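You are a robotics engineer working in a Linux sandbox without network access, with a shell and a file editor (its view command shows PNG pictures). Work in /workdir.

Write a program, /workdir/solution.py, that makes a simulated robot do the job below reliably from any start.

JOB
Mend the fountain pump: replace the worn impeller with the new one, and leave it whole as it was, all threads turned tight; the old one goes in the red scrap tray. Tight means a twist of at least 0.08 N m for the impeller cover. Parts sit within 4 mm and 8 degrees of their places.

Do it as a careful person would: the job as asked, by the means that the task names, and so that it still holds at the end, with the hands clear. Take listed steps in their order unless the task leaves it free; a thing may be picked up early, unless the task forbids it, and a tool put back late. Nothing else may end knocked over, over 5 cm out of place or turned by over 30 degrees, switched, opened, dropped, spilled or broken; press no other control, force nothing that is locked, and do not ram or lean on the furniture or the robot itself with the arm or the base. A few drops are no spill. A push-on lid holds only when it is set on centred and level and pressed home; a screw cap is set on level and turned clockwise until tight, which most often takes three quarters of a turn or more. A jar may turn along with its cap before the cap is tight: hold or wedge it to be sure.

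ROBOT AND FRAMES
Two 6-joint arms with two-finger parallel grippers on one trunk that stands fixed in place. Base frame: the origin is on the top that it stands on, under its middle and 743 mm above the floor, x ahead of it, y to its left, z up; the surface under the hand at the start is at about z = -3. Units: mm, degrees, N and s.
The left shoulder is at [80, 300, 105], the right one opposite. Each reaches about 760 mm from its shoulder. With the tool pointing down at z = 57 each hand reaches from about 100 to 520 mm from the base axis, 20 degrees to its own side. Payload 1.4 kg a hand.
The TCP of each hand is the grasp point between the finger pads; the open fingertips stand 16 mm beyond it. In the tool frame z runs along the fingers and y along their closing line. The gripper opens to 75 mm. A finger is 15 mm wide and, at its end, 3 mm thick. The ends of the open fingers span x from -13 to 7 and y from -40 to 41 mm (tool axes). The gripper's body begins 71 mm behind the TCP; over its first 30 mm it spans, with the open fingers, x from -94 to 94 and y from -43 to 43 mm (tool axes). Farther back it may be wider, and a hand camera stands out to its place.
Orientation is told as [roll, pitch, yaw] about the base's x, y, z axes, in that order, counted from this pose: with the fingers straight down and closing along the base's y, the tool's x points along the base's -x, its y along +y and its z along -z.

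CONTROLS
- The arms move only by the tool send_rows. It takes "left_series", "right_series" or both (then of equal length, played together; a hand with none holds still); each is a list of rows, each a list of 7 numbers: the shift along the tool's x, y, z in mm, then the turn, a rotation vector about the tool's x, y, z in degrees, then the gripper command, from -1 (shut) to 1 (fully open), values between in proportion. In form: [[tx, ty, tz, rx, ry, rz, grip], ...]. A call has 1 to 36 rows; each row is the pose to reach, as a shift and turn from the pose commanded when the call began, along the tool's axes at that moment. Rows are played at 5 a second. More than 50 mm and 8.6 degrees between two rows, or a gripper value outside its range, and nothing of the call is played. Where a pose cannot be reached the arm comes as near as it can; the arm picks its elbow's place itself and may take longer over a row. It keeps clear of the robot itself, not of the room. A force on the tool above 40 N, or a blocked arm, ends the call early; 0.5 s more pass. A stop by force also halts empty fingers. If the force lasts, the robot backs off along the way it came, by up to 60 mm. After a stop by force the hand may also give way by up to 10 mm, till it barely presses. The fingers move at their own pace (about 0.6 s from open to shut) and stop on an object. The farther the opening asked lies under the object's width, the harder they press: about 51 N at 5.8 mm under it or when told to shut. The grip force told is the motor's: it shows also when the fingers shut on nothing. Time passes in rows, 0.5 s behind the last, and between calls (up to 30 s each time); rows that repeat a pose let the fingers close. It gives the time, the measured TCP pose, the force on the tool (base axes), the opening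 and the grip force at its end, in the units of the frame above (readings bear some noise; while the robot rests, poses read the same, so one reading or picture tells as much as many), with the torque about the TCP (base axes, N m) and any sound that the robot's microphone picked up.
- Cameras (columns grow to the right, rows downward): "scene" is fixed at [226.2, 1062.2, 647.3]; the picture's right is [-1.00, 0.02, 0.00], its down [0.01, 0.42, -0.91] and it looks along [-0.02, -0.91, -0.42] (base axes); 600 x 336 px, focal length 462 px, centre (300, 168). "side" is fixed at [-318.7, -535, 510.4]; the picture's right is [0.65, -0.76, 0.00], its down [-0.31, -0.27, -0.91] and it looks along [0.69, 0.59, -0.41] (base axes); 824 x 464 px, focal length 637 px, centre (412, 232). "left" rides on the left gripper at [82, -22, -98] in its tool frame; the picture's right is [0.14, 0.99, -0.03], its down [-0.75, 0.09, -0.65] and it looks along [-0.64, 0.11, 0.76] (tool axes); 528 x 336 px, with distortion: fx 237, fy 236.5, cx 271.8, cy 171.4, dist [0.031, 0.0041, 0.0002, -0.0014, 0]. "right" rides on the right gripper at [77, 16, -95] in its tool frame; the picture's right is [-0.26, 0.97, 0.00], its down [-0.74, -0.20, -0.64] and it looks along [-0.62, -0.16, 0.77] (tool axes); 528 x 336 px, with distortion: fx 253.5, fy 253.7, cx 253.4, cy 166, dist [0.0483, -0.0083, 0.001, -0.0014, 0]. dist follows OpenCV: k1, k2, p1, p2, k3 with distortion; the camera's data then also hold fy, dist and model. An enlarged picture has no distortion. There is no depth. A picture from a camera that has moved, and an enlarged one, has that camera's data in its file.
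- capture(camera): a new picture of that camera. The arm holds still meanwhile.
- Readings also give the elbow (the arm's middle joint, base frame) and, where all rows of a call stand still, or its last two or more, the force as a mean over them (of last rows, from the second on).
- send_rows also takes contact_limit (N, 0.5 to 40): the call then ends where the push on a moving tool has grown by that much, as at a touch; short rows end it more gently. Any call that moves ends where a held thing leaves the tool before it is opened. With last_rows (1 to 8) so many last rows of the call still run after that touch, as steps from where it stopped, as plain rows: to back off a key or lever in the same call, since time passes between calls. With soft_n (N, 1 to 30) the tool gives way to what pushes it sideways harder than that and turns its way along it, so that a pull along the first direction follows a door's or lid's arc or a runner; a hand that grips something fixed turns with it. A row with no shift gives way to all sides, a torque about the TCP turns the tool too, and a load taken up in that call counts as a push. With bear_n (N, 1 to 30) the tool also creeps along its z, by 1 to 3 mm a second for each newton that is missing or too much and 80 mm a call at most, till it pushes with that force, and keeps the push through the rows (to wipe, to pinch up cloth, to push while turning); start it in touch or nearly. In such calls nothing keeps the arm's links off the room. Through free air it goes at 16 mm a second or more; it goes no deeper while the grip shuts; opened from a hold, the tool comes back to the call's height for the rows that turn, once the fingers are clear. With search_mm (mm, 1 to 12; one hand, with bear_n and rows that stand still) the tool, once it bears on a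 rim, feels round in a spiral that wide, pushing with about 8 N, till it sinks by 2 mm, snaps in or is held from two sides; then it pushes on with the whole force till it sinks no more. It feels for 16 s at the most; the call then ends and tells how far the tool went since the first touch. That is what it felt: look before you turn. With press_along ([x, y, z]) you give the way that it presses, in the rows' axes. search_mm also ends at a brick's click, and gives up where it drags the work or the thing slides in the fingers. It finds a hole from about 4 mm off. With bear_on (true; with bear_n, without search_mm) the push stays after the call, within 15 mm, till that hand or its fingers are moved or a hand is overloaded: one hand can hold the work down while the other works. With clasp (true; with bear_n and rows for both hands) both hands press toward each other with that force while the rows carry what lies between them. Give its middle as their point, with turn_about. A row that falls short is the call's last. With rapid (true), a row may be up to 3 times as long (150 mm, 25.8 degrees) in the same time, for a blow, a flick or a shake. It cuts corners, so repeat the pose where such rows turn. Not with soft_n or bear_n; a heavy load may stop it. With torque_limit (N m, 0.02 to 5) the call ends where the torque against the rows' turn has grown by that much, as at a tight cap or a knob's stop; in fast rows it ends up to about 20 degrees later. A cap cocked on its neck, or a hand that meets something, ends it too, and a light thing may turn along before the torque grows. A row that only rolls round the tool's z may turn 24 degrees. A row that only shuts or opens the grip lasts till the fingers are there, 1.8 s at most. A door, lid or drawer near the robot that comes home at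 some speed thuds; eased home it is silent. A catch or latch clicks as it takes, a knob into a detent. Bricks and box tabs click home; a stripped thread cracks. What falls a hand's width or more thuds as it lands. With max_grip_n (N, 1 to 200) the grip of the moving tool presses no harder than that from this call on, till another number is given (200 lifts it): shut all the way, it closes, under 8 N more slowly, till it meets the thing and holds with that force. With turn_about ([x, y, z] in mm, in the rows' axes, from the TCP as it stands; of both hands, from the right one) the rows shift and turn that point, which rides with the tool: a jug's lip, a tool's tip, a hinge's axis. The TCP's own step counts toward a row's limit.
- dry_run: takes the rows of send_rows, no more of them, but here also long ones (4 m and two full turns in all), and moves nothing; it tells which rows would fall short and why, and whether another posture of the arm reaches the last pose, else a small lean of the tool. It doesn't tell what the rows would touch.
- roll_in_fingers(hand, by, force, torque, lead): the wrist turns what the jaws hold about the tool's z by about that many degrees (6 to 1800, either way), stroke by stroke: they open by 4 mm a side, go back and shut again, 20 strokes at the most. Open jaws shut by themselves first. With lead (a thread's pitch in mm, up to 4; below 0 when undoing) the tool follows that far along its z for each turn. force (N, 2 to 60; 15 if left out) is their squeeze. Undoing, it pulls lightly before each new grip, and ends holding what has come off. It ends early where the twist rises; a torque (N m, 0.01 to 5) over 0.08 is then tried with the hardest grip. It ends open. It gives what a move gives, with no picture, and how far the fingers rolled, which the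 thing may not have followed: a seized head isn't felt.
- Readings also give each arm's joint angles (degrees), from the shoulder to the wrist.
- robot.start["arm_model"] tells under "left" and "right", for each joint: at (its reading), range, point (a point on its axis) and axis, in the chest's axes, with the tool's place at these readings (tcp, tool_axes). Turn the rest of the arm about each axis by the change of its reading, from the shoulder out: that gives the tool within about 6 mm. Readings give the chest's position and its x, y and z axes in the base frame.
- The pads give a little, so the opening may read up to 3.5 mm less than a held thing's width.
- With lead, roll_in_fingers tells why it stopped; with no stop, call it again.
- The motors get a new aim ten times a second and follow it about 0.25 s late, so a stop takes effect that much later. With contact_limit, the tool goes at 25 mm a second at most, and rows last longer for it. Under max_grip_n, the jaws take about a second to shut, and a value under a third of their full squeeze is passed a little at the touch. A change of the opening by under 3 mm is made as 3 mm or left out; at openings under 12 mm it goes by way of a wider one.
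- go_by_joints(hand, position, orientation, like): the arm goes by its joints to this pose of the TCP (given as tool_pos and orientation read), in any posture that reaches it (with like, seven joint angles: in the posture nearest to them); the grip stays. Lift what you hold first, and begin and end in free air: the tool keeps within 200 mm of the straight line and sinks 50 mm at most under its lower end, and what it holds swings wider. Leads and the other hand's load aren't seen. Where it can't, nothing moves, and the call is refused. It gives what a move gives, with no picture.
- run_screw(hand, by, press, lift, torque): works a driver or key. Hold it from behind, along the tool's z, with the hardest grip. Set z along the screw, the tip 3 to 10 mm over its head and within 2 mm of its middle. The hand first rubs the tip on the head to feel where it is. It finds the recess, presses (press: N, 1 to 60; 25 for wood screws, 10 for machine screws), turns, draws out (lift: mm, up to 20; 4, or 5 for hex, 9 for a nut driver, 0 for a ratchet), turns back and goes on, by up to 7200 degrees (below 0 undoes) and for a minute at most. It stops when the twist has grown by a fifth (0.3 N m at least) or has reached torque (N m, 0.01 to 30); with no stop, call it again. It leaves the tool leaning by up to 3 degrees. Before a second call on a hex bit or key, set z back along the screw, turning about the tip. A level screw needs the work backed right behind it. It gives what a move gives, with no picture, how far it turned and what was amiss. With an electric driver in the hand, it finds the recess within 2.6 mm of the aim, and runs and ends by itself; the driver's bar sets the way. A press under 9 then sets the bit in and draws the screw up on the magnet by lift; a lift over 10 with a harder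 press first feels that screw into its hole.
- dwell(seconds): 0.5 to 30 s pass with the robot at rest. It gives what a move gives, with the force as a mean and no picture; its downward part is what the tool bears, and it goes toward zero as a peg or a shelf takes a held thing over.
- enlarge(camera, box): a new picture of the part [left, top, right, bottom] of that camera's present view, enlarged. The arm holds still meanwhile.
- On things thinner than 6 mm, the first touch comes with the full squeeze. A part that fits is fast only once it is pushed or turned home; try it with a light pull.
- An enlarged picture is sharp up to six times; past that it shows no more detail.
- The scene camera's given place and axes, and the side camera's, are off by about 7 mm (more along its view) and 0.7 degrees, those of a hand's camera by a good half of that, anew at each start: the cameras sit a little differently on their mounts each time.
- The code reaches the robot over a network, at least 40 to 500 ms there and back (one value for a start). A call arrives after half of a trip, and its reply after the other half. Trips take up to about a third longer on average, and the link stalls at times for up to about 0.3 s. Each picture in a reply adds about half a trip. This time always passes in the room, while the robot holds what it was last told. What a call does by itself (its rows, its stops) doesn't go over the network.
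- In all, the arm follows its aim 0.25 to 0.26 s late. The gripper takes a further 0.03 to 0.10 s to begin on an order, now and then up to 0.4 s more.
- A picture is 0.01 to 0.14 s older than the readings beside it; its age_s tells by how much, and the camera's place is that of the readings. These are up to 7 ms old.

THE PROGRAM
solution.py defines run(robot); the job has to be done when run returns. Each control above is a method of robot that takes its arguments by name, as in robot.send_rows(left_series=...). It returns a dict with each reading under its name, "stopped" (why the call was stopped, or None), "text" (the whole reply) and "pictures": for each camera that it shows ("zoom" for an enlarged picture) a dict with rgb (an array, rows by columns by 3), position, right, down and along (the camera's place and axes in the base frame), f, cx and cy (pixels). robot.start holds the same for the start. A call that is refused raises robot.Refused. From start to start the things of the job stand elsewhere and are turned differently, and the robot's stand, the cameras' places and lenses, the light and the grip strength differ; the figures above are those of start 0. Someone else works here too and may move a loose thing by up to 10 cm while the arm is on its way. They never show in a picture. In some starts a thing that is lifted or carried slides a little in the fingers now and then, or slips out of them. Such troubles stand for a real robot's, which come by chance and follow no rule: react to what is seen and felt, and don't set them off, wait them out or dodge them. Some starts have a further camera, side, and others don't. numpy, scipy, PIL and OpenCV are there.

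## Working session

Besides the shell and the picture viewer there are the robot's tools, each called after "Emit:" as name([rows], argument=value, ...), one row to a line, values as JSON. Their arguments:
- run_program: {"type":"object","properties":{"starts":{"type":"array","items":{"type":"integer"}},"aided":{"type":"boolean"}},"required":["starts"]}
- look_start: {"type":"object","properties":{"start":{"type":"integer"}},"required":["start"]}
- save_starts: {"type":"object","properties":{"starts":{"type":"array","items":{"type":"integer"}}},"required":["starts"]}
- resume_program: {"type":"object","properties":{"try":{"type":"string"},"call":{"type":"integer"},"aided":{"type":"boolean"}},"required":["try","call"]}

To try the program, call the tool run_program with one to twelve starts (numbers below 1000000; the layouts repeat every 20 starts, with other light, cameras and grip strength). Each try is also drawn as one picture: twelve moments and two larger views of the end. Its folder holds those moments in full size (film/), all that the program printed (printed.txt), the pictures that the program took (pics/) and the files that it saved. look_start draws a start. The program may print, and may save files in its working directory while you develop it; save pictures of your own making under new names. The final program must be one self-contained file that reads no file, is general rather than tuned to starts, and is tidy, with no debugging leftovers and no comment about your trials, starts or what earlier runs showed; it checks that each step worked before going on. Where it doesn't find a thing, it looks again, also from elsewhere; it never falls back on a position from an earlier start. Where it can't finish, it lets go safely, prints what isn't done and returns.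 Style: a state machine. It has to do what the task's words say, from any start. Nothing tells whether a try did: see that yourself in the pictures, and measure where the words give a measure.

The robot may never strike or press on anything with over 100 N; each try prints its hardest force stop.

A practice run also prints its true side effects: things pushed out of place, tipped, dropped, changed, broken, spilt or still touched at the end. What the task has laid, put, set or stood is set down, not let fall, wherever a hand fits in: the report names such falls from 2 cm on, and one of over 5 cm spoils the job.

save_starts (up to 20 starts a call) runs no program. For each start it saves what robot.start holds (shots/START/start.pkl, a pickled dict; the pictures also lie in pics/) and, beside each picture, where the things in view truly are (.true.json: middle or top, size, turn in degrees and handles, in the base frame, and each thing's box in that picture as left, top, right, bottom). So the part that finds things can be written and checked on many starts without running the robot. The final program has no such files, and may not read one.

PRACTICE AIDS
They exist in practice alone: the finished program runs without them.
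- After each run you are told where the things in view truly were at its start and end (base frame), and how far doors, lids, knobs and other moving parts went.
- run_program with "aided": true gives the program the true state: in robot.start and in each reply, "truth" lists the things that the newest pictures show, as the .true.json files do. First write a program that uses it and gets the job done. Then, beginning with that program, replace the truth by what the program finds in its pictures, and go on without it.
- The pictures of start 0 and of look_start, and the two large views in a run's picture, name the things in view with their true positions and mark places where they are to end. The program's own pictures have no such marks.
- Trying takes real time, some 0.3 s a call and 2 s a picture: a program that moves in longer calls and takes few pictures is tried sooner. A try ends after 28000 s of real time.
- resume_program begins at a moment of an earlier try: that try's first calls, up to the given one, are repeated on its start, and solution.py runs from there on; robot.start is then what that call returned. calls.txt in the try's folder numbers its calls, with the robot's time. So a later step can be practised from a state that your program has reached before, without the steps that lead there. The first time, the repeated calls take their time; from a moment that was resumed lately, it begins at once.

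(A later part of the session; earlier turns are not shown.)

```bash
cd /workdir; cat src/i_job.py
```

```text
# --------------------------------------------------------------------- job

TAKE_OFF, SCRAP, FIT = "take off", "scrap", "fit"
STEPS = [(TAKE_OFF, CAGE), (TAKE_OFF, COVER), (TAKE_OFF, BUSH), (SCRAP, WORN),
         (FIT, NEW), (FIT, BUSH), (FIT, COVER), (FIT, CAGE)]
PATIENCE = 12   # setbacks that one step may have
REACH = 520     # no hand works farther than this from the foot of its arm
STROKE = 100    # the hand turns the cover between this yaw and its opposite
TIGHT = 0.27    # N m by which the cover's twist has to grow beyond its drag

# Where a hand looks from, round by round: bearing, reach, height and lean.
LOOKOUTS = ([(35, 200, 195, 15)],
            [(0, 150, 135, 3), (65, 150, 135, 3)],
            [(0, 240, 195, 15), (25, 320, 180, 15), (45, 360, 175, 15), (65, 320, 180, 15)],
            [(25, 140, 120, -5), (85, 180, 160, 8), (-25, 140, 120, -5), (-50, 180, 160, 8)])


class Job:
    """The state machine. Each state is a method that returns the next one, or raises Setback."""

    def __init__(self, robot):
        self.link, self.bench = Link(robot), Bench()
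        self.hands = [Hand(self.link, side, self.bench) for side in ("left", "right")]
        self.hand = self.hands[0]
        self.steps = list(STEPS)
        self.surveyed = False
        self.setbacks = 0
        self.plan = None
        self.takers = []    # the hands that have to reach the part where it is set down

    def run(self):
        state = self.survey
        state = getattr(self, getattr(DEV, "first", "survey"))  #DEV
        while state:
            dev_state(self, state.__name__)  #DEV
            try:
                state = state()
            except Exception as trouble:
                print(f"{state.__name__}: {trouble}")
                dev_trouble(trouble)  #DEV
                self.setbacks += 1
                state = self.recover if self.setbacks <= PATIENCE else self.finish

    @property
    def action(self):
        return self.steps[0][0]

    @property
    def part(self):
        return self.steps[0][1]

    # -- finding things

    def use(self, hand):
        """Move the other hand out of this one's way."""
        for other in self.hands:
            if other is not hand:
                other.rest()
        return hand

    def nearest(self, *points):
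        return sorted(self.hands, key=lambda hand: max(hand.distance(point) for point in points))

    def look_on_shaft(self, part):
        """The fit of a part that is somewhere along the shaft, or None."""
        seat = self.bench.seat(part)
        hand = self.use(self.nearest(seat.p)[0])
        hand.face(part, Pose(self.bench.mouth(part)))
        fits = [hand.measure(part, seat.raised(height), 3, 2, 3)
                for height in np.arange(0, part.mouth - part.seat + 3, 6)]
        fit = max(fits, key=lambda fit: fit.quality)
        return fit if fit.quality > FOUND + 0.1 and self.bench.on_shaft(fit.pose) else None

    def look_round(self, part, fallen):
        """The fit of a part, looked for with each hand and from several places, or None."""
        known = self.bench.places.get(part)
        hands = self.nearest(known.p if known else self.hand.arm.foot)
        for lookouts, hand in product(LOOKOUTS, sorted(hands, key=lambda hand: not hand.calibrated)):
            for pose in filter(None, (hand.lookout(*lookout) for lookout in lookouts)):
                self.use(hand).travel(pose)
                fit = hand.spot(part, fallen)
                if fit:
                    return fit
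        return None

    def search(self, part):
        loose = self.bench.is_loose(part)
        fit = self.look_on_shaft(part) if loose and self.surveyed and part is self.part else None
        fit = fit or self.look_round(part, fallen=loose and (self.surveyed or self.setbacks > 0))
        if not fit and part is COVER and loose:
            self.check_foam()
        if not fit:
            self.setbacks, self.bench.failures = self.setbacks + 2, []
            raise Setback(f"the {part.name} is nowhere to be seen")
        self.bench.note(part, fit.pose)
        if part in self.bench.stack and self.surveyed:
            self.find_nozzle()

    def check_foam(self):
        """If the foam ring lies about by itself, the cover goes on without it, and the ring after that."""
        self.bench.take(COVER)
        self.bench.failures = []
        self.search(FOAM)
        self.bench.spins[BARE_COVER] = self.bench.spins[COVER]
        self.steps = [(action, BARE_COVER if part is COVER else part) for action, part in self.steps]
        self.steps.insert(-1, (FIT, FOAM))
        self.setbacks = 0
        raise Setback(f"the {FOAM.name} has come off the {COVER.name}")

    def find_nozzle(self):
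        """See which way the pump's body lies from its shaft."""
        place = self.bench.places[MOTOR]
        hand = self.use(self.nearest(place.p)[0])
        hand.face(MOTOR)
        place.R = hand.measure(MOTOR, place, 1, rise=0.5).pose.levelled.R

    def find(self, part):
        """Look closely at a part with the working hand, and search for it if it is not where it was."""
        for _ in range(3):
            self.use(self.hand).face(part)
            fit = self.hand.sight(part, 16)
            if fit:
                return self.hand.right_way_round(part, fit) if abs(fit.pose.tilt - 90) < 30 else fit
            self.search(part)
        raise Setback(f"the {part.name} cannot be made out")

    def way(self):
        """How far the part has to be lifted, and the points that it has to be taken to after that."""
        place, mouth = self.bench.places[self.part], self.bench.mouth(self.part)
        height = mouth[2] + 14 - place.p[2] if self.bench.on_shaft(place) else 30
        tray = self.bench.places[TRAY].p
        if self.action == TAKE_OFF or self.takers:
            return height, []
        return height, [tray, tray + 45 * UP] if self.action == SCRAP else [mouth + 22 * UP, self.bench.seat(self.part).p]

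    def vane_pairs(self, fit):
        """The headings of the opposite vanes to take an impeller by. Of the worn one, only whole ones will do."""
        whole = fit.shown[-24:].reshape(2, 3, 4).mean(2).min(0)
        pairs = heading(fit.pose.R[:, 0]) + 60 * np.argsort(-whole)
        dev_log("  vanes", self.part.name, np.sort(whole)[::-1], (pairs - heading(self.bench.places[MOTOR].R[:, 0])) % 180)  #DEV
        if self.hand.fumbles:
            return pairs[[(self.hand.fumbles - 1) % 3]]
        return pairs if self.part is NEW else pairs[:2]

    def plan_for(self, fit):
        """How the working hand can take the part, as it has just seen it, or None."""
        hand, part = self.hand, self.part
        if fit.pose.upright:
            return hand.plan_grip(part, *self.way(), self.vane_pairs(fit) if part.shape.period else None)
        tray = self.bench.places[TRAY].at(TRAY_FLOOR * UP)
        if part is WORN and not self.takers:
            return hand.plan_turn(part, [tray], [fit.pose.tilt])
        standing = [tilt for tilt in (0, 10, 18, 27) if tilt < 20 or not part.shape.period]
        standing += [180 - tilt for tilt in standing if part.reversible]
        lying = [part.lying + more for more in (0, 15, 30)]
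        return hand.plan_turn(part, hand.spots(part, *self.takers), standing + lying)

    # -- states

    def survey(self):
        """Find the pump, calibrate both hands on it, then find the other things."""
        for hand in self.hands:
            if not self.bench.places:
                hand.arm.line(Pose(hand.arm.foot + [200, 0, 145], hand.arm.pose.R), step=25)
            hand.rest()
        self.search(CAGE)
        for hand in self.hands:
            if not hand.calibrated:
                self.use(hand).calibrate()
            if not hand.calibrated and self.setbacks < 2:
                raise Setback(f"the {hand.arm.side} hand's views of the pump do not agree")
        drift = np.mean([hand.arm.shift for hand in self.hands], axis=0) * [1, 1, 0]
        for hand in self.hands:
            hand.arm.shift -= drift
        self.bench.note(CAGE, self.bench.places[CAGE].shifted(-drift))
        self.find_nozzle()
        with suppress(Setback):
            self.search(LEAFLET)
        self.search(NEW)
        self.search(TRAY)
        self.surveyed, self.setbacks = True, 0
        return self.locate

    def locate(self):
        """Find the part of the present step, and choose the hand and the grip for it.

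        Where no hand can take it all the way, one passes it to the other by way of the table.
        """
        if self.part not in self.bench.places:
            self.search(self.part)
        for self.takers in ([], self.hands):
            points = self.bench.places[self.part].p, *self.way()[1]
            for self.hand in self.nearest(*points):
                has_room = points[1:] or len(self.hand.spots(self.part)) > 1
                if has_room and max(map(self.hand.distance, points)) < REACH:
                    fit = self.find(self.part)
                    self.plan = self.plan_for(fit)
                    if self.plan:
                        return self.grip if fit.pose.upright else self.pick_up_fallen
        return self.shove_free

    def shove_free(self):
        """Push a loose part out of a place where no grip fits."""
        for self.hand in self.nearest(self.bench.places[self.part].p):
            if self.bench.is_loose(self.part) and self.hand.distance(self.bench.places[self.part].p) < REACH:
                self.find(self.part)
                plan = self.hand.plan_shove(self.part)
                if plan:
                    self.hand.shove(self.part, *plan)
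                    return self.retry
        raise Setback(f"neither hand can get at the {self.part.name}")

    def pick_up_fallen(self):
        """Stand a fallen part up, or lay it so that it can be stood up next. The worn impeller goes in the tray."""
        pose, spot, R = self.plan
        self.hand.seize(self.part, pose)
        self.hand.lift(30)
        if self.bench.in_tray(spot):
            self.hand.set_down(self.find(TRAY).pose.at(TRAY_FLOOR * UP), R)
            return self.check_scrapped
        self.hand.set_down(spot, R)
        self.bench.take(self.part)
        fit = self.hand.spot(self.part, fallen=True)
        if fit:
            self.bench.note(self.part, fit.pose)
        return self.retry

    def grip(self):
        self.hand.seize(self.part, self.plan)
        return self.unscrew if self.part in COVERS and self.bench.on_shaft(self.hand.held) else self.lift

    def unscrew(self):
        """Turn the cover back, pulling lightly, until it comes up."""
        hand = self.hand
        for _ in range(8):
            if hand.comes_up(10):
                hand.twist(-hand.yaw, force=0)
                self.bench.places[self.part] = hand.held
                return self.lift
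            hand.regrip(-STROKE)
            for by in (4, 6, 10, *[20] * 6):
                if hand.twist(by, force=-2) > 0.55:
                    break
        raise Setback(f"the {COVER.name} does not come off")

    def lift(self):
        self.hand.lift(self.way()[0])
        if self.action == TAKE_OFF or self.takers:
            return self.put_aside
        return self.scrap if self.action == SCRAP else self.put_on

    def put_aside(self):
        self.use(self.hand).park(*self.takers)
        if not self.hand.sight(self.part, 8):
            raise Setback(f"the {self.part.name} does not stand where it was set down")
        return self.advance if self.action == TAKE_OFF else self.retry

    def scrap(self):
        self.hand.set_down(self.find(TRAY).pose.at(TRAY_FLOOR * UP))
        return self.check_scrapped

    def check_scrapped(self):
        self.find(TRAY)
        if not self.bench.in_tray(WORN.footing((self.hand.sight(WORN, 12) or self.find(WORN)).pose)):
            raise Setback(f"the {WORN.name} is not in the tray")
        return self.advance

    def put_on(self):
        """Bring the held part over the shaft and start it on, feeling round if it catches."""
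        self.find(self.bench.stack[-1])
        self.hand.travel(self.hand.fitting(self.bench.mouth(self.part) + 20 * UP))
        outward = 1.4 * unit((self.hand.held.p - self.hand.arm.foot) * [1, 1, 0])
        for miss in (0 * outward, *(turn(UP * angle) @ outward for angle in (0, 180, 90, 270))):
            if self.hand.thread(miss):
                return self.press_home
        raise Setback(f"the {self.part.name} does not go onto the pump")

    def press_home(self):
        snapped = self.hand.press_home()
        if self.part is CAGE and not snapped:
            if self.hand.comes_up(7):
                raise Setback(f"the {CAGE.name} does not hold")
            self.hand.press_home()
        return self.tighten if self.part in COVERS else self.check_seated

    def tighten(self):
        """Turn the cover clockwise, in shorter steps as it stiffens, until it is tight."""
        hand, felt = self.hand, [0.08] * 3
        for _ in range(4):
            while hand.yaw > -STROKE and hand.lean < 24:
                drag = np.percentile(felt, 40)
                felt.append(hand.twist(-2.5 if max(felt[-2:]) > drag + 0.06 else -6, force=4))
                if felt[-1] > drag + TIGHT:
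                    dev_log("  tight", drag, np.array(felt[-12:]))  #DEV
                    return self.check_seated
            hand.regrip(STROKE)
        raise Setback(f"the {COVER.name} does not get tight")

    def check_seated(self):
        self.hand.release()
        seat = self.bench.seat(self.part)
        fit = self.hand.measure(self.part, Pose(seat.p, self.bench.places[self.part].R), 5, 2, 3)
        dev_log("  seated", self.part.name, fit.quality, fit.pose.p - seat.p, fit.pose.tilt)  #DEV
        if fit.quality < FOUND or fit.pose.p[2] > seat.p[2] + 2.2 or fit.pose.tilt > 4:
            raise Setback(f"the {self.part.name} is not down on its seat")
        self.bench.stack.append(self.part)
        self.bench.note(self.part, fit.pose)
        return self.advance

    def advance(self):
        self.steps.pop(0)
        self.setbacks, self.bench.failures = 0, []
        return self.locate if self.steps else self.finish

    def retry(self):
        self.setbacks += 1
        return self.locate if self.setbacks <= PATIENCE else self.finish

    def recover(self):
        """Get clear after a setback. A part that is still held is set down, to be gripped afresh."""
        for hand in self.hands:
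            hand.withdraw()
        if not self.surveyed:
            return self.survey
        if self.hand.part:
            return self.scrap if self.action == SCRAP and self.setbacks < 4 and not self.takers else self.put_aside
        self.bench.distrust(self.part)
        return self.locate

    def finish(self):
        """Leave the hands empty and clear, and tell what is not done."""
        for hand in self.hands:
            with suppress(Exception):
                hand.withdraw()
                if hand.part:
                    hand.park()
            with suppress(Exception):
                if hand.part:
                    hand.lower(hand.resting(hand.part.footing(hand.held) * [1, 1, 0], hand.arm.pose.R), 2)
                    hand.release()
                hand.rest()
        undone = ", ".join(f"{action} the {part.name}" for action, part in self.steps)
        print(f"Not done: {undone}." if undone else "The pump is mended.")


def run(robot):
    Job(robot).run()
```

```bash
cd /workdir; cat src/h_hand.py
```

```text
# ------------------------------------------------------------------- hands

FOUND = 0.33    # least quality of a fit that counts as a sighting where a thing is expected
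SURE = 0.45     # the same where it is not
PLAIN = 0.6     # the same to look no further
LEANS = (15, 20, 25, 30, 35)
YAWS = (0, 20, -20, 40, -40, 65, -65, 90, -90)


class Hand:
    """An arm with its camera, and what it can do with one part."""

    def __init__(self, link, side, bench):
        self.arm = Arm(link, side)
        self.eye = Eye(self.arm)
        self.bench = bench
        self.calibrated = False
        self.part = None    # what the fingers hold
        self.grasp = None   # its pose in the tool's frame
        self.fumbles = 0    # grips in a row that have failed

    @property
    def held(self):
        return self.arm.pose @ self.grasp

    def distance(self, point):
        return norm((point - self.arm.foot)[:2])

    # -- moving

    def body(self, opening):
        """Points, in the tool's frame, all over the fingers, gripper, camera and held part."""
        fingers = [np.vstack(np.linspace(c[:-4], c[4:], 5)) for c in finger_corners(opening)]
        points = [*fingers, box_corners((-94, -70, -45), range(-80, 81, 20), (-70,)),
                  box_corners((20, 45, 70, 100), (-38, 0, 38), (-80,)),
                  box_corners((-78, -10), (-34, 34), (-130, -170, -210))]
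        if self.part:
            points.append(self.grasp.at(self.part.hull))
        return np.vstack(points)

    def is_free(self, pose, skip=()):
        """Whether the arm reaches a pose, and the hand could open there without touching a thing."""
        points = pose.at(self.body(self.gape(self.part)))
        return self.bench.clearance(points, [TRAY, *skip], -np.inf) > 5 and self.arm.solve(pose) is not None

    def lifted(self, pose, height):
        """Joint angles that raise a pose by a height, leaning the hand outward if it has to."""
        sideways = np.cross(unit((pose.p - self.arm.foot) * [1, 1, 0]), UP)
        for lean in range(0, 50, 8):
            q = self.arm.solve(Pose(pose.p + max(height, 0) * UP, turn(lean * sideways) @ pose.R), margin=1)
            if q is not None:
                return q
        return None

    def travel(self, goal):
        """Go to a pose by the lowest way that stays well clear of the things."""
        arm, body = self.arm, self.body(self.arm.opening)
        ends, last = (arm.pose, goal), arm.solve(goal, margin=1)
        if last is None:
            raise Setback(f"the {arm.side} hand cannot reach {goal.p.round()}")
        gaps = [self.bench.clearance(end.at(body)) for end in ends]
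        best, most = None, -12
        for level in range(85 if norm((goal.p - ends[0].p)[:2]) > 90 else 10, 220, 25):
            up, down = ([self.lifted(end, height) for height in np.arange(level - end.at(body)[:, 2].min(), 0, -40)]
                        for end in ends)
            stops = [q for q in (arm.joints, *up[::-1], *down, last) if q is not None]
            path = [q for a, b in zip(stops, stops[1:]) for q in np.linspace(a, b, 2 + int(abs(b - a).max() / 4.5))[1:]]
            spare = min(self.bench.clearance(pose.at(body))
                        - min(22, *(gap + 0.2 * norm(pose.p - end.p) for gap, end in zip(gaps, ends)))
                        for pose in map(arm.forward, path))
            if spare > most:
                best, most = path, spare
            if spare > -3:
                break
        if best is None:
            raise Setback(f"the {arm.side} hand has no clear way to {goal.p.round()}")
        arm.follow(best)

    def lookout(self, bearing, reach, height, lean):
        """A pose some degrees round toward the other arm, or None."""
        point = self.arm.foot + turn(-np.sign(self.arm.foot[1]) * bearing * UP) @ [reach, 0, height]
        poses = (self.arm.stance(point, lean + more) for more in range(0, 30, 5))
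        return next((pose for pose in poses if self.arm.solve(pose) is not None), None)

    def rest(self):
        goal = self.lookout(-5, 200, 195, 20)
        if norm(goal.p - self.arm.pose.p) > 30:
            self.travel(goal)

    # -- looking

    def screens(self, part, hand):
        held = [(self.part.shape, hand @ self.grasp)] if self.part not in (None, part) else []
        return self.bench.screens(part) + held

    def share_seen(self, part, place, pose):
        """How much of a part the camera has in view from a pose of the hand."""
        view = self.eye.placed(self.eye.lens, pose, self.screens(part, pose))
        points, pixels, _, _ = view.edges(part.shape, place, part.shape.width / 6)
        return (view.contains(pixels, 8) & ~view.blind(points)).mean()

    def vantage(self, part, place, distance, leans=(15, 25, 35, 45), yaws=(0, 30, -30, 60, -60), gap=15):
        """A pose from which the camera sees a part well, or None."""
        centre, body = place.at([0, 0, part.height / 2]), self.body(self.arm.opening)
        best, most = None, 0.45
        for yaw, lean, (slant, aside) in product(yaws, leans, ((24, 0), (20, 0.35), (20, -0.35))):
            sight = unit(np.array([-np.tan(np.radians(slant)), aside, 1]))
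            R = self.arm.stance(centre, lean, yaw).R
            pose = Pose(centre - R @ (self.eye.lens.camera.p * [1, 0, 1] + distance * sight), R)
            seen = self.share_seen(part, place, pose)
            room = min(self.bench.clearance(pose.at(body)), pose.at(body)[:, 2].min() - COVER.height)
            if seen > most and room > gap and self.arm.solve(pose) is not None:
                best, most = pose, seen + 0.1
        return best

    def face(self, part, place=None):
        """Go to where the camera sees a part."""
        for distance in np.array([0, 40, 90, 160]) + 160 + 1.3 * part.radius:
            pose = self.vantage(part, place or self.bench.places[part], distance)
            if pose:
                return self.travel(pose)
        raise Setback(f"the {self.arm.side} hand has no view of the {part.name}")

    def close_up(self, part, place, slack):
        radius = np.hypot(part.radius, part.height / 2) + slack
        return self.eye.look(place.at([0, 0, part.height / 2]), max(radius, 28), self.screens(part, self.arm.pose))

    def measure(self, part, guess, reach, tilt=0.4, rise=2.0):
        return self.close_up(part, guess, reach + 2 * rise).locate(part.shape, guess, reach, tilt, rise)

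    def sight(self, part, reach):
        """Look for a part close to where it was, tipped a little if need be; returns the fit if it is there."""
        place = self.bench.places[part]
        seated = part in self.bench.stack and part is not COVER
        fit = self.measure(part, place, reach, 0.4 if place.tilt < 1 else 3, 0.5 if seated else 2)
        if fit.quality < SURE and self.bench.is_loose(part):
            tipped = self.measure(part, place, reach + 6, 8)
            if tipped.quality > max(SURE, fit.quality + 0.08):
                fit = tipped
        if fit.quality < FOUND:
            return None
        self.bench.note(part, fit.pose)
        return fit

    def right_way_round(self, part, fit):
        """The better of a lying part's fit and its fit end for end."""
        reverse = fit.pose.turned(turn(180 * UP), fit.pose.at([0, 0, part.height / 2]))
        fit = best_of([fit, self.measure(part, reverse, 10, 3)])
        self.bench.note(part, fit.pose)
        return fit

    def candidates(self, part, fallen):
        """Fits of a part at the likeliest places in all that the camera sees now."""
        screens = self.screens(part, self.arm.pose)
        view = self.eye.look(screens=screens)
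        dev_view(view, "search")  #DEV
        reach, tilt, rise = (7, 1, 4) if self.calibrated else (15, 4, 14)
        for attitudes, tiles in product(part.attitudes(fallen), self.bench.surfaces(part, fallen)):
            guesses = [guess for guess in view.scan(part.shape, attitudes, tiles)
                       if not self.bench.rules_out(part, guess)]
            for point in spaced(map(part.footing, guesses), min(part.radius + 10, 60), 4 if len(tiles) > 9 else 2):
                close = self.eye.look(point + part.height / 2 * UP, part.radius + 55, screens)
                dev_view(close, "close")  #DEV
                fits = [close.locate(part.shape, guess, reach, tilt if guess.upright else 5, rise)
                        for guess in close.scan(part.shape, attitudes, point[None])[:2 + len(attitudes) // 8]]
                yield best_of(fit for fit in fits if not self.bench.rules_out(part, fit.pose))

    def spot(self, part, fallen):
        """Look for a part in all that the camera sees now; returns the best fit if it is there."""
        least, fits = {TRAY: FOUND, BARE_COVER: SURE + 0.1}.get(part, SURE), []
        for fit in filter(None, self.candidates(part, fallen)):
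            if fit.quality > (PLAIN if self.bench.is_loose(part) else least):
                return fit
            fits.append(fit)
        if fallen and fits and best_of(fits).quality < least:
            fits.append(self.measure(part, best_of(fits).pose, 16, tilt=8))
        return best_of(fit for fit in fits if fit.quality > least)

    def sees_hold(self):
        """See how the part lies in the fingers, where it may have slid down. Returns whether it was made out."""
        part, held = self.part, self.held
        if self.arm.opening < 5:
            raise Setback(f"the {part.name} has slipped out of the fingers")
        if part.squash:
            return True     # out of round, it cannot be measured
        fit = self.measure(part, held, 4, 1.5, 1)
        if fit.quality < SURE:
            view = self.close_up(part, held.shifted(-12 * UP), 22)
            fit = best_of([fit, *(view.locate(part.shape, held.shifted(-drop * UP), 10, 4, 3)
                                  for drop in range(0, 33, 8))])
            fit = best_of([fit, view.locate(part.shape, fit.pose, 8, 8, 2)])
        if fit.quality > FOUND:
            self.grasp = self.arm.pose.inverse @ fit.pose
        return fit.quality > FOUND

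    def check_hold(self):
        if not self.sees_hold():
            raise Setback(f"the {self.part.name} is not in the fingers as it should be")

    def check_firm_hold(self):
        self.check_hold()
        if self.grasp.inverse.at(TIP)[2] > self.part.hold + self.part.radius / 4 + 2:
            raise Setback(f"the {self.part.name} has slid in the fingers")

    def calibrate(self):
        """Learn how the arm and camera lie off their readings, from views of the fitted cage."""
        cage, fingers = self.bench.places[CAGE], self.eye.find_fingers()
        views = []

        def take_in(snap, q, *doubt):
            hand = self.arm.forward(q + self.arm.offsets)
            fit = self.eye.placed(snap, hand).locate(CAGE.shape, cage, *doubt)
            return [(q, (hand @ self.eye.mount).inverse @ fit.pose.raised(45))] * int(fit.quality > FOUND)

        sightings = []
        for lean, yaw, nearest in ((20, 0, 300), (15, 0, 190), (15, 55, 180), (5, 100, 175),
                                   (15, -55, 180), (5, -100, 175), (30, 0, 175), (35, 0, 290)):
            poses = (self.vantage(CAGE, cage, distance, (lean, lean + 8, lean + 16), (yaw, 0.6 * yaw),
                                  gap=12 if sightings else 40) for distance in range(nearest, 330, 20))
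            pose = next(filter(None, poses), None)
            if pose is None:
                continue
            self.travel(pose)
            snap = self.eye.snap(self.arm.pose.inverse.at(cage.at([0, 0, 35])), 60 if sightings else 85)
            views.append((snap, self.arm.read_joints()))
            sightings += take_in(*views[-1], *((16, 4, 8) if sightings else (40, 4, 12)))
            if sightings:
                self.eye.calibrate(sightings, fingers, cage.at([0, 0, 45]))
        sightings = [sighting for view in views for sighting in take_in(*view, 8, 3, 5)]
        self.calibrated = len(sightings) >= max(3, len(views) - 2) and fingers is not None
        if self.calibrated:
            self.eye.calibrate(sightings, fingers, cage.at([0, 0, 45]))

    # -- gripping

    def gape(self, part):
        return min(2 * part.radius + 22, Arm.WIDEST)

    def plan_grip(self, part, lift, then, turns=None):
        """The hand's pose for a grip on an upright part, from which it can rise by lift and reach other places.

        turns are the headings that the fingers may close along; any will do if there are none.
        """
        arm, place = self.arm, self.bench.places[part]
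        point, body = place.at([0, 0, part.hold]), self.body(self.gape(part))
        yaws = YAWS if turns is None else sorted(
            (wrap(angle - 90 - heading(point - arm.foot), 180) for angle in turns), key=abs)
        skip = [part, *self.bench.stack[1:]] if self.bench.on_shaft(place) else [part]
        widest = 2 if self.bench.on_shaft(place) else 12
        ways = [*product((widest, 0), yaws, LEANS), *product((0, -5), yaws, (*LEANS, 8, 0, -8, -16, -24))]
        for gap, yaw, lean in ways:
            pose = arm.stance(point, lean, yaw)
            stops = [[pose.shifted(height * UP)] for height in (-5, max(lift + 12, self.headroom(part, pose)))]
            stops += [[arm.stance(other + part.hold * UP, lean, angle) for angle in YAWS] for other in then]
            if (self.bench.clearance(pose.at(body), skip, floor=-np.inf) > gap
                    and all(any(arm.solve(way) is not None for way in stop) for stop in stops)):
                return pose
        return None

    def plan_turn(self, part, spots, tilts, gap=4):
        """A grip on a fallen part, a spot for it, and the hand's turn that leaves it there at one of the tilts.

        Where it is left lying, it lies so that a grip from its top, which can stand it up, is open.
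        """
        arm, place = self.arm, self.bench.places[part]
        body = self.body(self.gape(part))
        body = body[body[:, 2] < TIP[2] - 1]

        def works(pose, floor=0):
            skip = [part, TRAY] if self.bench.in_tray(pose.at(TIP) * [1, 1, 0]) else [part]
            return (pose.tilt > 125 and self.bench.clearance(pose.at(body), skip, floor + 2 - gap) > gap
                    and all(arm.solve(pose.shifted(height * UP)) is not None for height in (60, -8)))

        def grips(angles):
            turns = (turn([0, -angle, 0]) @ turn(UP * half) @ FINGERS_DOWN for angle in angles for half in (0, 180))
            return [Pose(part.waist * UP - R @ (TIP - 5 * UP), R) for R in turns]

        footing = part.footing(place)
        bearings = range(0, 360, 30) if place.tilt > 160 else [heading(place.axis)]
        rests = [part.resting(place.tilt, bearing).shifted(footing) for bearing in bearings]
        starts, steep, plans = [], grips([55]), []
        for roll in (0, 14, -14, 28, -28):
            for grip in grips(range(0, 181, 5)):
                poses = sorted((rest.spun(roll) @ grip for rest in rests), key=lambda pose: -pose.axis[0])
                starts += [(pose, grip) for pose in poses if works(pose, min(0, footing[2]))][:1]
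            if starts:
                break
        for tilt, away, spot in product(tilts, sorted(range(-180, 180, 15), key=abs), spots):
            bearing = heading(arm.foot - spot) + away
            end, lying = (part.resting(angle, bearing).shifted(spot) for angle in (tilt, part.lying))
            ways = [(pose, end @ grip) for pose, grip in starts if works(end @ grip)]
            if ways:
                first, last = max(ways, key=lambda way: min(pose.tilt for pose in way))
                plans.append((first, spot, last.R))
                if part is WORN or abs(tilt - 90) > 60 or any(works(lying @ grip) for grip in steep):
                    return plans[-1]
        return (gap and self.plan_turn(part, spots, tilts, gap=0)) or next(iter(plans), None)

    def plan_shove(self, part):
        """The ends of a push with the shut fingers that takes a hemmed-in part out into the open, or None."""
        place, body = self.bench.places[part], self.body(0)
        floor = part.footing(place)[2]
        middle = np.r_[place.at([0, 0, part.height / 2])[:2], floor + 6]
        hull = place.at(part.hull)

        def rooms(way):
            return np.array([self.bench.clearance(hull + far * way, [part], -np.inf) for far in range(0, 121, 20)])

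        ways = [turn(UP * angle)[0] for angle in range(0, 360, 10)]
        ways = [way for way in ways if rooms(way)[1:5].min() > min(rooms(way)[0] - 3, 8) and floor < DECK / 2]
        for way in sorted(ways, key=lambda way: -np.minimum(rooms(way), 80).sum()):
            behind = ((middle - hull) @ way).max() + 12
            for more, yaw, lean in product((0, 15), YAWS, (15, 0, 30, -12)):
                first = self.arm.stance(middle - (behind + more) * way, lean, yaw)
                poses = [first.shifted(far * way) for far in np.linspace(0, more + 70, 4)]
                if (all(self.bench.clearance(pose.at(body), [part][:step], floor) > 2 for step, pose in enumerate(poses))
                        and all(self.arm.solve(pose.shifted(height * UP)) is not None
                                for pose in poses for height in (0, 80))):
                    return first, poses[-1]
        return None

    def shove(self, part, first, last):
        self.arm.open(4)
        self.travel(first.shifted(self.headroom(part, first) * UP))
        self.arm.line(first, step=8)
        self.arm.line(last, step=2.5, free=False)
        self.bench.note(part, self.bench.places[part].shifted(55 * unit(last.p - first.p)))
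        self.arm.line(self.arm.pose.shifted(self.headroom(part, last) * UP), step=8)

    def headroom(self, part, pose):
        """How far the hand has to rise from a pose for its fingers to be clear of a part."""
        return part.span(self.bench.places[part])[1] + 17 - pose.at(TIP)[2]

    def seize(self, part, pose):
        """Bring the open fingers round a part, at the pose planned for it, and shut them.

        A part that was missed from here before, and then seen at the same place again, is only hidden.
        """
        places, waist = self.bench.places, part.waist * UP
        offset = pose.at(TIP) - places[part].at(waist)
        self.arm.open(self.gape(part))
        self.travel(pose.shifted(self.headroom(part, pose) * UP))
        for height in (7, 0):
            if not self.sight(part, 6) and not self.bench.failures_at(places[part]):
                raise Setback(f"the {part.name} is no longer where it was")
            point = places[part].at(waist) + offset + height * UP
            if height:
                self.arm.line(Pose(point - pose.R @ TIP, pose.R), step=8)
            self.arm.settle(TIP, point, across=0.9, height=3 if height else 1.3)
        self.close_on(part)

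    def close_on(self, part):
        before = self.arm.pose
        self.arm.shut(part.squeeze)
        dev_log("  shut on", part.name, self.arm.opening, "hand moved", self.arm.pose.p - before.p)  #DEV
        if not -4.5 - part.squash < self.arm.opening - 2 * part.radius < 1.5:
            self.fumbles += 1
            raise Setback(f"the fingers did not close on the {part.name}")
        self.fumbles = 0
        grasp = before.inverse @ self.bench.places[part]
        self.part, self.grasp = part, grasp.shifted(-grasp.at(part.waist * UP) * [0, 1, 0])

    def comes_up(self, height):
        """Whether the held part follows a light pull."""
        before = self.arm.pose
        self.arm.line(before.shifted(height * UP), step=3, free=False)
        risen = self.arm.pose.p[2] - before.p[2]
        dev_log("  pull", height, risen)  #DEV
        self.arm.ease()
        return risen > 0.6 * height

    def lift(self, height):
        """Take the held part straight up, pulling harder if it sits tight."""
        goal = self.arm.pose.shifted(height * UP)
        for force in (0, 7, 15):
            self.arm.line(goal, step=5, force=force * UP, free=False)
            if self.arm.pose.p[2] > goal.p[2] - 9:
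                self.bench.take(self.part)
                self.arm.ease()
                return self.check_hold()
        raise Setback(f"the {self.part.name} does not come up")

    # -- setting down

    def resting(self, point, R):
        """The hand's pose, turned by R, that rests the held part on a point."""
        return Pose(point - self.part.footing(Pose(np.zeros(3), R) @ self.grasp), R)

    def carrying(self, point, yaw=0):
        """The hand's pose, at a yaw, that stands the held part upright on a point."""
        R = swing(self.held.axis, UP) @ self.arm.pose.R
        return self.resting(point, turn(UP * (heading(point - self.arm.foot) + yaw + 90 - heading(R[:, 1]))) @ R)

    def fitting(self, point):
        """The same at the pump, with the part turned as it was there, as far as the arm allows."""
        seat = self.bench.seat(self.part)
        off = wrap(heading((self.carrying(point) @ self.grasp).inverse.R @ seat.R[:, 0]), self.part.shape.period or 360)
        ends = seat.p - 10 * UP, self.bench.mouth(self.part) + 25 * UP
        yaws = (yaw for yaw in np.linspace(np.clip(off, -40, 40), 0, 5)
                if all(self.is_free(self.carrying(end, yaw), self.bench.stack) for end in ends))
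        return self.carrying(point, next(yaws, 0))

    def lower(self, goal, most):
        """Go straight down to a pose, pushing harder, up to most, where the held part drags.

        Returns whether the hand got there or the part snapped in.
        """
        force = 0
        for _ in range(30):
            left = self.arm.pose.p[2] - goal.p[2]
            if left < 0 or "snap" in self.arm.line(goal.shifted((left - 6) * UP), step=2.5,
                                                   force=-force * UP, free=False):
                return True
            dev_log("   lower", force, self.arm.pose.p - goal.p, "F", self.arm.reading("wrist_force"), level=2)  #DEV
            if self.arm.pose.p[2] - goal.p[2] > left - 2 - force / 10:
                if force >= most:
                    break
                force = min(most, 2 * force + 3, force + 6)
        return False

    def release(self):
        """Let go of the part where it rests, and rise clear of it."""
        part = self.part
        self.arm.ease()
        self.bench.note(part, self.held)
        self.part = None
        self.arm.open(self.gape(part))
        above = self.arm.pose.shifted(self.headroom(part, self.arm.pose) * UP)
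        if self.arm.solve(above) is None:
            above = self.arm.stance(above.at(TIP), self.lean + 5)
        self.arm.line(above, step=8)

    def set_down(self, point, R=None):
        """Rest the held part on a level surface, upright unless the hand's turn R is given, and let go of it."""
        def poses(height):
            if R is not None:
                return [self.resting(point + height * UP, R)]
            return [*(self.carrying(point + height * UP, yaw) for yaw in YAWS),
                    self.resting(point + height * UP, self.arm.stance(point, 20).R)]

        free = [self.is_free(low) and self.is_free(high) for low, high in zip(poses(-8), poses(50))]
        choice = np.argmax(free)
        self.travel(poses(30)[choice])
        self.sees_hold()
        self.arm.line(poses(8)[choice], step=8)
        self.lower(poses(-25)[choice], 2)
        dev_log("  down", self.part.footing(self.held) - point)  #DEV
        if self.part.footing(self.held)[2] > point[2] + 9:
            raise Setback(f"the {self.part.name} does not get down to its place")
        self.release()

    def spots(self, part, *others):
        """Places where this hand has room to set a part down, within reach of the other hands too."""
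        body = self.body(self.gape(part))
        spots = self.bench.free_spots(part, [hand.arm.foot for hand in (self, *others)])
        poses = (self.arm.stance(spot + part.hold * UP, LEANS[0]) for spot in spots)
        return spaced((spot for spot, pose in zip(spots, poses)
                       if self.bench.clearance(pose.at(body), [part], floor=-np.inf) > 15), 45, 6)

    def bareness(self, spot):
        """The share of the table round a spot that the camera shows bare."""
        self.face(PATCH, Pose(spot))
        view = self.eye.look(screens=self.screens(PATCH, self.arm.pose))
        dev_view(view, "spot")  #DEV
        points, pixels, _, _ = view.edges(PATCH.shape, Pose(spot), 4)
        u, v = np.rint(pixels[view.contains(pixels) & ~view.blind(points)]).astype(int).T
        dev_log("  spot", spot, view.bare_map[v, u].mean())  #DEV
        return view.bare_map[v, u].mean()

    def park(self, *others):
        """Set the held part down on a bare piece of the table, where the other hands reach it too."""
        best, most = None, 0.7
        for spot in self.spots(self.part, *others):
            bareness = self.bareness(spot)
            if bareness > most:
                best, most = spot, bareness
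            if most > 0.93:
                break
        if best is None:
            raise Setback(f"there is no bare place for the {self.part.name}")
        self.set_down(best)

    def withdraw(self):
        """Stop pushing and get clear of the work. A part that is well onto the shaft is left on it."""
        arm, part = self.arm, self.part
        if part:
            self.bench.take(part)
        arm.ease()
        if not part or arm.opening < 5:
            self.part = None
            if arm.grip < 0:
                arm.open(arm.opening + 22)
        elif self.bench.on_shaft(self.held) and self.held.p[2] < DECK + part.mouth - 8:
            self.release()

    # -- working at the pump

    def thread(self, miss):
        """Start the held part onto the pump, aiming off the axis by miss. Returns whether it went on."""
        arm, part = self.arm, self.part
        self.check_firm_hold()
        arm.line(self.fitting(self.bench.mouth(part) + 7 * UP), step=6)
        for _ in range(2):
            self.check_hold()
            any(self.sight(other, 4) for other in self.bench.stack[:0:-1][:2])
            mouth = self.bench.mouth(part) + miss
            arm.settle(self.grasp.p, mouth + 5 * UP, across=0.35 + part.radius / 70, height=2.0)
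        dev_log("  over mouth", self.held.p - mouth, np.degrees(self.held.axis[:2]))  #DEV
        dev_snap(self, "over")  #DEV
        q = arm.joints
        stroke = np.eye(6)[1] * (mouth[2] - 7 - self.held.p[2]) / arm.chain.slopes(q, self.grasp.p)[1][2, 1]
        arm.follow(list(np.linspace(q, q + stroke, 6)[1:]), free=False)
        self.lower(self.carrying(np.r_[self.held.p[:2], mouth[2] - 9], self.yaw), 14)
        arm.ease()
        self.check_hold()
        dev_log("  threaded", self.held.p - mouth, np.degrees(self.held.axis[:2]))  #DEV
        return self.held.p[2] < mouth[2] - 4.5 and norm((self.held.p - mouth + miss)[:2]) < 4

    def press_home(self):
        """Lower the held part along the shaft and press it onto its seat. Returns whether it snapped in."""
        seat = self.carrying(self.bench.seat(self.part).p, self.yaw)
        if not self.lower(seat.shifted(7 * UP), 21):
            raise Setback(f"the {self.part.name} sticks on its way down")
        snapped = self.lower(seat.shifted(-40 * UP), self.part.push)
        self.arm.ease()
        self.check_hold()
        dev_log("  pressed", snapped, self.held.p - self.bench.seat(self.part).p, np.degrees(self.held.axis[:2]))  #DEV
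        return snapped

    @property
    def lean(self):
        """How far the hand is tipped from pointing straight down."""
        return 180 - self.arm.pose.tilt

    @property
    def yaw(self):
        """How far the hand is turned about the upright from pointing outward."""
        pose = self.arm.pose
        return wrap(heading(pose.R[:, 1]) - 90 - heading(pose.at(TIP) - self.arm.foot))

    def twist(self, by, force):
        """Turn the held cover along its thread, bearing down with a force. Returns the twist felt, in N m."""
        axis = np.r_[self.bench.seat(COVER).p[:2], self.held.p[2]]
        yaw = self.yaw
        path = self.arm.path([self.carrying(axis + UP * angle * LEAD / 360, yaw + angle)
                              for angle in np.linspace(0, by, 3 + int(abs(by) / 7))[1:]])
        self.arm.follow(path, force=-force * UP, free=False)
        felt = (np.sign(path[-1] - path[0]) * (path[-1] - self.arm.joints) * Arm.STIFFNESS)[5]
        dev_log("   twist", round(yaw), by, felt, self.held.p - self.bench.seat(COVER).p, "M", self.arm.reading("wrist_torque")[2], level=2)  #DEV
        return felt

    def regrip(self, yaw):
        """Let go of the cover, turn the hand round it to a yaw and grip it again."""
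        arm, cover = self.arm, self.part
        arm.ease()
        self.bench.places[cover] = self.held.levelled
        self.part = None
        arm.open()
        point = self.bench.seat(cover).at([0, 0, cover.hold + 5])
        yaws = np.linspace(self.yaw, yaw, 3 + int(abs(yaw - self.yaw) / 7))
        arm.follow(arm.path([arm.stance(point, LEANS[0], angle) for angle in yaws]))
        fit = self.sight(cover, 5)
        if not fit:
            raise Setback(f"the {cover.name} is no longer where it was")
        self.bench.places[cover] = fit.pose.levelled
        arm.settle(TIP, fit.pose.at([0, 0, cover.hold]), across=0.9, height=2)
        self.close_on(cover)
```

```bash
cd /workdir; cat runs/040_start210/printed.txt | head -40; ls runs/040_start210 | head -80; tail -60 runs/040_start210/log.txt | cut -c1-220
```

```text
pick_up_fallen: the impeller cover is no longer where it was
locate: the foam ring has come off the impeller cover
lift: the right arm was stopped: stopped in row 15 (right hand): the held thing left the tool; the commanded pose is now the measured one
shove_free: neither hand can get at the bare impeller cover
shove_free: neither hand can get at the bare impeller cover
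shove_free: neither hand can get at the bare impeller cover
shove_free: neither hand can get at the bare impeller cover
shove_free: neither hand can get at the bare impeller cover
shove_free: neither hand can get at the bare impeller cover
locate: the right arm fell short of its aim
locate: the right arm fell short of its aim
locate: the right arm fell short of its aim
locate: the right arm fell short of its aim
locate: the right arm fell short of its aim
locate: the right arm fell short of its aim
locate: the right arm fell short of its aim
locate: the right arm fell short of its aim
locate: the right arm fell short of its aim
locate: the right arm fell short of its aim
locate: the right arm fell short of its aim
locate: the right arm fell short of its aim
locate: the right arm fell short of its aim
Not done: fit the foam ring, fit the strainer cage.
calls.txt
f1003_523_foam.jpg
f1003_523_foam.pkl
f1004_524_foam.jpg
f1004_524_foam.pkl
f1005_525_foam.jpg
f1005_525_foam.pkl
f1006_526_foam.jpg
f1006_526_foam.pkl
f1007_527_foam.jpg
f1007_527_foam.pkl
f1014_528_foam.jpg
f1014_528_foam.pkl
f1015_529_foam.jpg
f1015_529_foam.pkl
f1015_530_foam.jpg
f1015_530_foam.pkl
f1015_531_foam.jpg
f1015_531_foam.pkl
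f1015_532_foam.jpg
f1015_532_foam.pkl
f1015_533_foam.jpg
f1015_533_foam.pkl
f1017_534_foam.jpg
f1017_534_foam.pkl
f1018_535_foam.jpg
f1018_535_foam.pkl
f1025_536_foam.jpg
f1025_536_foam.pkl
f1026_537_foam.jpg
f1026_537_foam.pkl
f1027_538_foam.jpg
f1027_538_foam.pkl
f1028_539_foam.jpg
f1028_539_foam.pkl
f1029_540_foam.jpg
f1029_540_foam.pkl
f1036_541_foam.jpg
f1036_541_foam.pkl
f1037_542_foam.jpg
f1037_542_foam.pkl
f1037_543_foam.jpg
f1037_543_foam.pkl
f1037_544_foam.jpg
f1037_544_foam.pkl
f1037_545_foam.jpg
f1037_545_foam.pkl
f1037_546_foam.jpg
f1037_546_foam.pkl
f1039_547_foam.jpg
f1039_547_foam.pkl
f1040_548_foam.jpg
f1040_548_foam.pkl
f1047_549_foam.jpg
f1047_549_foam.pkl
f1048_550_foam.jpg
f1048_550_foam.pkl
f1049_551_foam.jpg
f1049_551_foam.pkl
f1050_552_foam.jpg
f1050_552_foam.pkl
f1051_553_foam.jpg
f1051_553_foam.pkl
f1058_554_foam.jpg
f1058_554_foam.pkl
f1059_555_foam.jpg
f1059_555_foam.pkl
f1059_556_foam.jpg
f1059_556_foam.pkl
f1059_557_foam.jpg
f1059_557_foam.pkl
f1059_558_foam.jpg
f1059_558_foam.pkl
f1059_559_foam.jpg
f1059_559_foam.pkl
f1061_560_foam.jpg
f1061_560_foam.pkl
f1062_561_foam.jpg
f1062_561_foam.pkl
f1069_562_foam.jpg
  1127    fit f1127_599_foam q 0.75 at [293.05 125.57  20.34] d [ 1.06  0.36 -0.41] tilt [-12.27  55.97]
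  1128    fit f1128_600_foam q 0.81 at [287.9  148.98  20.43] d [-0.01 -0.03  0.08] tilt [ 12.34 -55.95]
~ 1129     missed [-0.24 -0.34  0.19 -0.42 -0.89 -0.76]
  1130    TEXT ['right hand out of reach, approached as far as the arm can: row 23 (row 23: the arm would meet the other arm; short by 12.0 mm and 3.0 degrees)']
~ 1130     missed [-0.15 -3.56  3.94 -3.08 -0.45  0.09]
  1130 TROUBLE Setback('the right arm fell short of its aim') locate:1759 find:1683 face:1115 travel:1071 follow:768
  1130 STATE recover foam ring t 2472.8 cpu 735
  1132 STATE locate foam ring t 2474.7 cpu 735
~ 1133     missed [-0.2  -0.82  1.58 -0.25 -0.25  0.68]
~ 1134     missed [ 0.03 -0.03  0.26 -0.02 -0.12 -0.05]
  1135    fit f1135_601_foam q 0.0 at [265.75  69.89 101.46] d [-2.71 -2.49 -0.34] tilt [-0.09 -0.49]
  1136    fit f1136_602_foam q 0.0 at [265.65  69.3  107.43] d [-2.81 -3.08 -0.37] tilt [ 0.39 -0.02]
  1137    fit f1137_603_foam q 0.0 at [265.47  69.74 113.32] d [-2.99 -2.64 -0.48] tilt [-0.34 -0.42]
  1138    fit f1138_604_foam q 0.0 at [265.32  69.3  120.1 ] d [-3.14 -3.07  0.3 ] tilt [ 0.31 -0.15]
  1139    fit f1139_605_foam q 0.0 at [265.34  69.81 126.29] d [-3.11 -2.57  0.49] tilt [-0.19  0.06]
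~ 1140     missed [-0.14 -0.3  -0.18  0.09  0.44 -0.22]
~ 1141     missed [-0.47  0.17  1.2  -0.65 -0.32  0.13]
~ 1143     missed [-0.25 -0.66  0.68 -0.21  0.32  0.06]
~ 1144     missed [-0.41  0.31 -0.09 -0.12 -0.54  0.55]
  1146    fit f1146_606_foam q 0.28 at [291.29 135.37   0.79] d [-1.53  2.41  0.79] tilt [-0.14 -0.09]
  1147    fit f1147_607_foam q 0.81 at [287.04 148.7   20.56] d [ 1.29 -1.69 -1.84] tilt [ 12.04 -56.02]
  1147    fit f1147_608_foam q 0.75 at [292.07 125.24  20.58] d [ 0.1  -1.96 -1.82] tilt [-12.03  56.02]
  1147    fit f1147_609_foam q 0.81 at [287.03 148.71  20.57] d [ 0.05 -2.09 -1.83] tilt [ 12.01 -56.02]
  1147    fit f1147_610_foam q 0.32 at [274.97 142.03  22.34] d [-2.3   2.01 -0.06] tilt [ 56.3  -10.37]
  1147    fit f1147_611_foam q 0.75 at [292.03 125.26  20.63] d [ 3.18 -3.42 -1.77] tilt [-12.    56.03]
~ 1148     missed [ 0.12  0.21 -0.38  0.42  0.28  0.18]
  1149    fit f1149_612_foam q 0.75 at [292.87 125.73  20.25] d [ 0.83  0.47 -0.38] tilt [-12.26  55.97]
  1150    fit f1150_613_foam q 0.8 at [287.73 149.14  20.3 ] d [-0.   -0.03  0.05] tilt [ 12.33 -55.95]
~ 1151     missed [-0.04 -0.51  0.24 -0.4  -0.52 -0.58]
  1152    TEXT ['right hand out of reach, approached as far as the arm can: row 23 (row 23: the arm would meet the other arm; short by 10.0 mm and 2.0 degrees)']
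~ 1152     missed [-0.17 -3.45  3.9  -3.31 -0.51 -0.04]
  1152 TROUBLE Setback('the right arm fell short of its aim') locate:1759 find:1683 face:1115 travel:1071 follow:768
  1152 STATE recover foam ring t 2532.4 cpu 754
  1154 STATE locate foam ring t 2534.3 cpu 754
~ 1155     missed [-0.16 -0.51  1.1   0.12 -0.23  0.71]
~ 1156     missed [-0.49  0.3   0.17 -0.06 -0.43 -0.07]
  1157    fit f1157_614_foam q 0.0 at [265.45  70.03 102.13] d [-3.01 -2.35  0.33] tilt [-0.34  0.27]
  1158    fit f1158_615_foam q 0.0 at [264.94  70.25 108.54] d [-3.52 -2.12  0.74] tilt [-0.04  0.43]
  1159    fit f1159_616_foam q 0.0 at [265.66  68.94 113.54] d [-2.8  -3.43 -0.26] tilt [ 0.14 -0.05]
  1160    fit f1160_617_foam q 0.0 at [265.09  69.91 120.63] d [-3.37 -2.46  0.83] tilt [ 0.23 -0.43]
  1161    fit f1161_618_foam q 0.0 at [265.78  69.55 125.64] d [-2.68 -2.83 -0.16] tilt [0.35 0.31]
~ 1162     missed [ 0.12 -0.15 -0.23  0.38  0.52  0.21]
~ 1163     missed [-0.65  0.48  0.88 -0.14 -0.41  0.14]
~ 1165     missed [-0.28 -0.63  0.52  0.02  0.27 -0.05]
~ 1166     missed [-0.59  0.66 -0.02 -0.12 -0.49 -0.29]
  1168    fit f1168_619_foam q 0.25 at [291.2  135.18   1.28] d [-3.53 -1.28  1.28] tilt [-0.19  0.04]
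  1169    fit f1169_620_foam q 0.79 at [286.99 148.51  20.67] d [ 1.39 -1.78 -1.73] tilt [ 12.05 -56.01]
  1169    fit f1169_621_foam q 0.75 at [292.04 125.06  20.65] d [ 0.24 -2.05 -1.75] tilt [-12.06  56.01]
  1169    fit f1169_622_foam q 0.79 at [287.02 148.51  20.66] d [-1.68 -2.19 -1.74] tilt [ 11.99 -56.03]
  1169    fit f1169_623_foam q 0.75 at [292.02 125.06  20.68] d [ 3.31 -3.52 -1.72] tilt [-12.04  56.02]
  1169    fit f1169_624_foam q 0.29 at [277.73 138.77  22.85] d [0.62 0.72 0.45] tilt [ 55.26 -15.09]
~ 1170     missed [-0.08  0.55 -0.33  0.32  0.05  0.4 ]
  1171    fit f1171_625_foam q 0.74 at [292.9  125.55  20.47] d [ 0.85  0.49 -0.18] tilt [-12.24  55.97]
  1172    fit f1172_626_foam q 0.8 at [287.73 148.87  20.54] d [-0.04 -0.13  0.06] tilt [ 12.3  -55.96]
~ 1173     missed [-0.22 -0.55  0.36 -0.48 -0.55 -0.65]
  1174    TEXT ['right hand out of reach, approached as far as the arm can: row 23 (row 23: the arm would meet the other arm; short by 11.0 mm and 3.0 degrees)']
~ 1174     missed [-0.12 -3.55  3.9  -3.41 -0.6  -0.06]
  1174 TROUBLE Setback('the right arm fell short of its aim') locate:1759 find:1683 face:1115 travel:1071 follow:768
  1174 STATE finish foam ring t 2591.6 cpu 773
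~ 1177     missed [-0.2  -0.71  1.08  0.24 -0.08  0.58]
```

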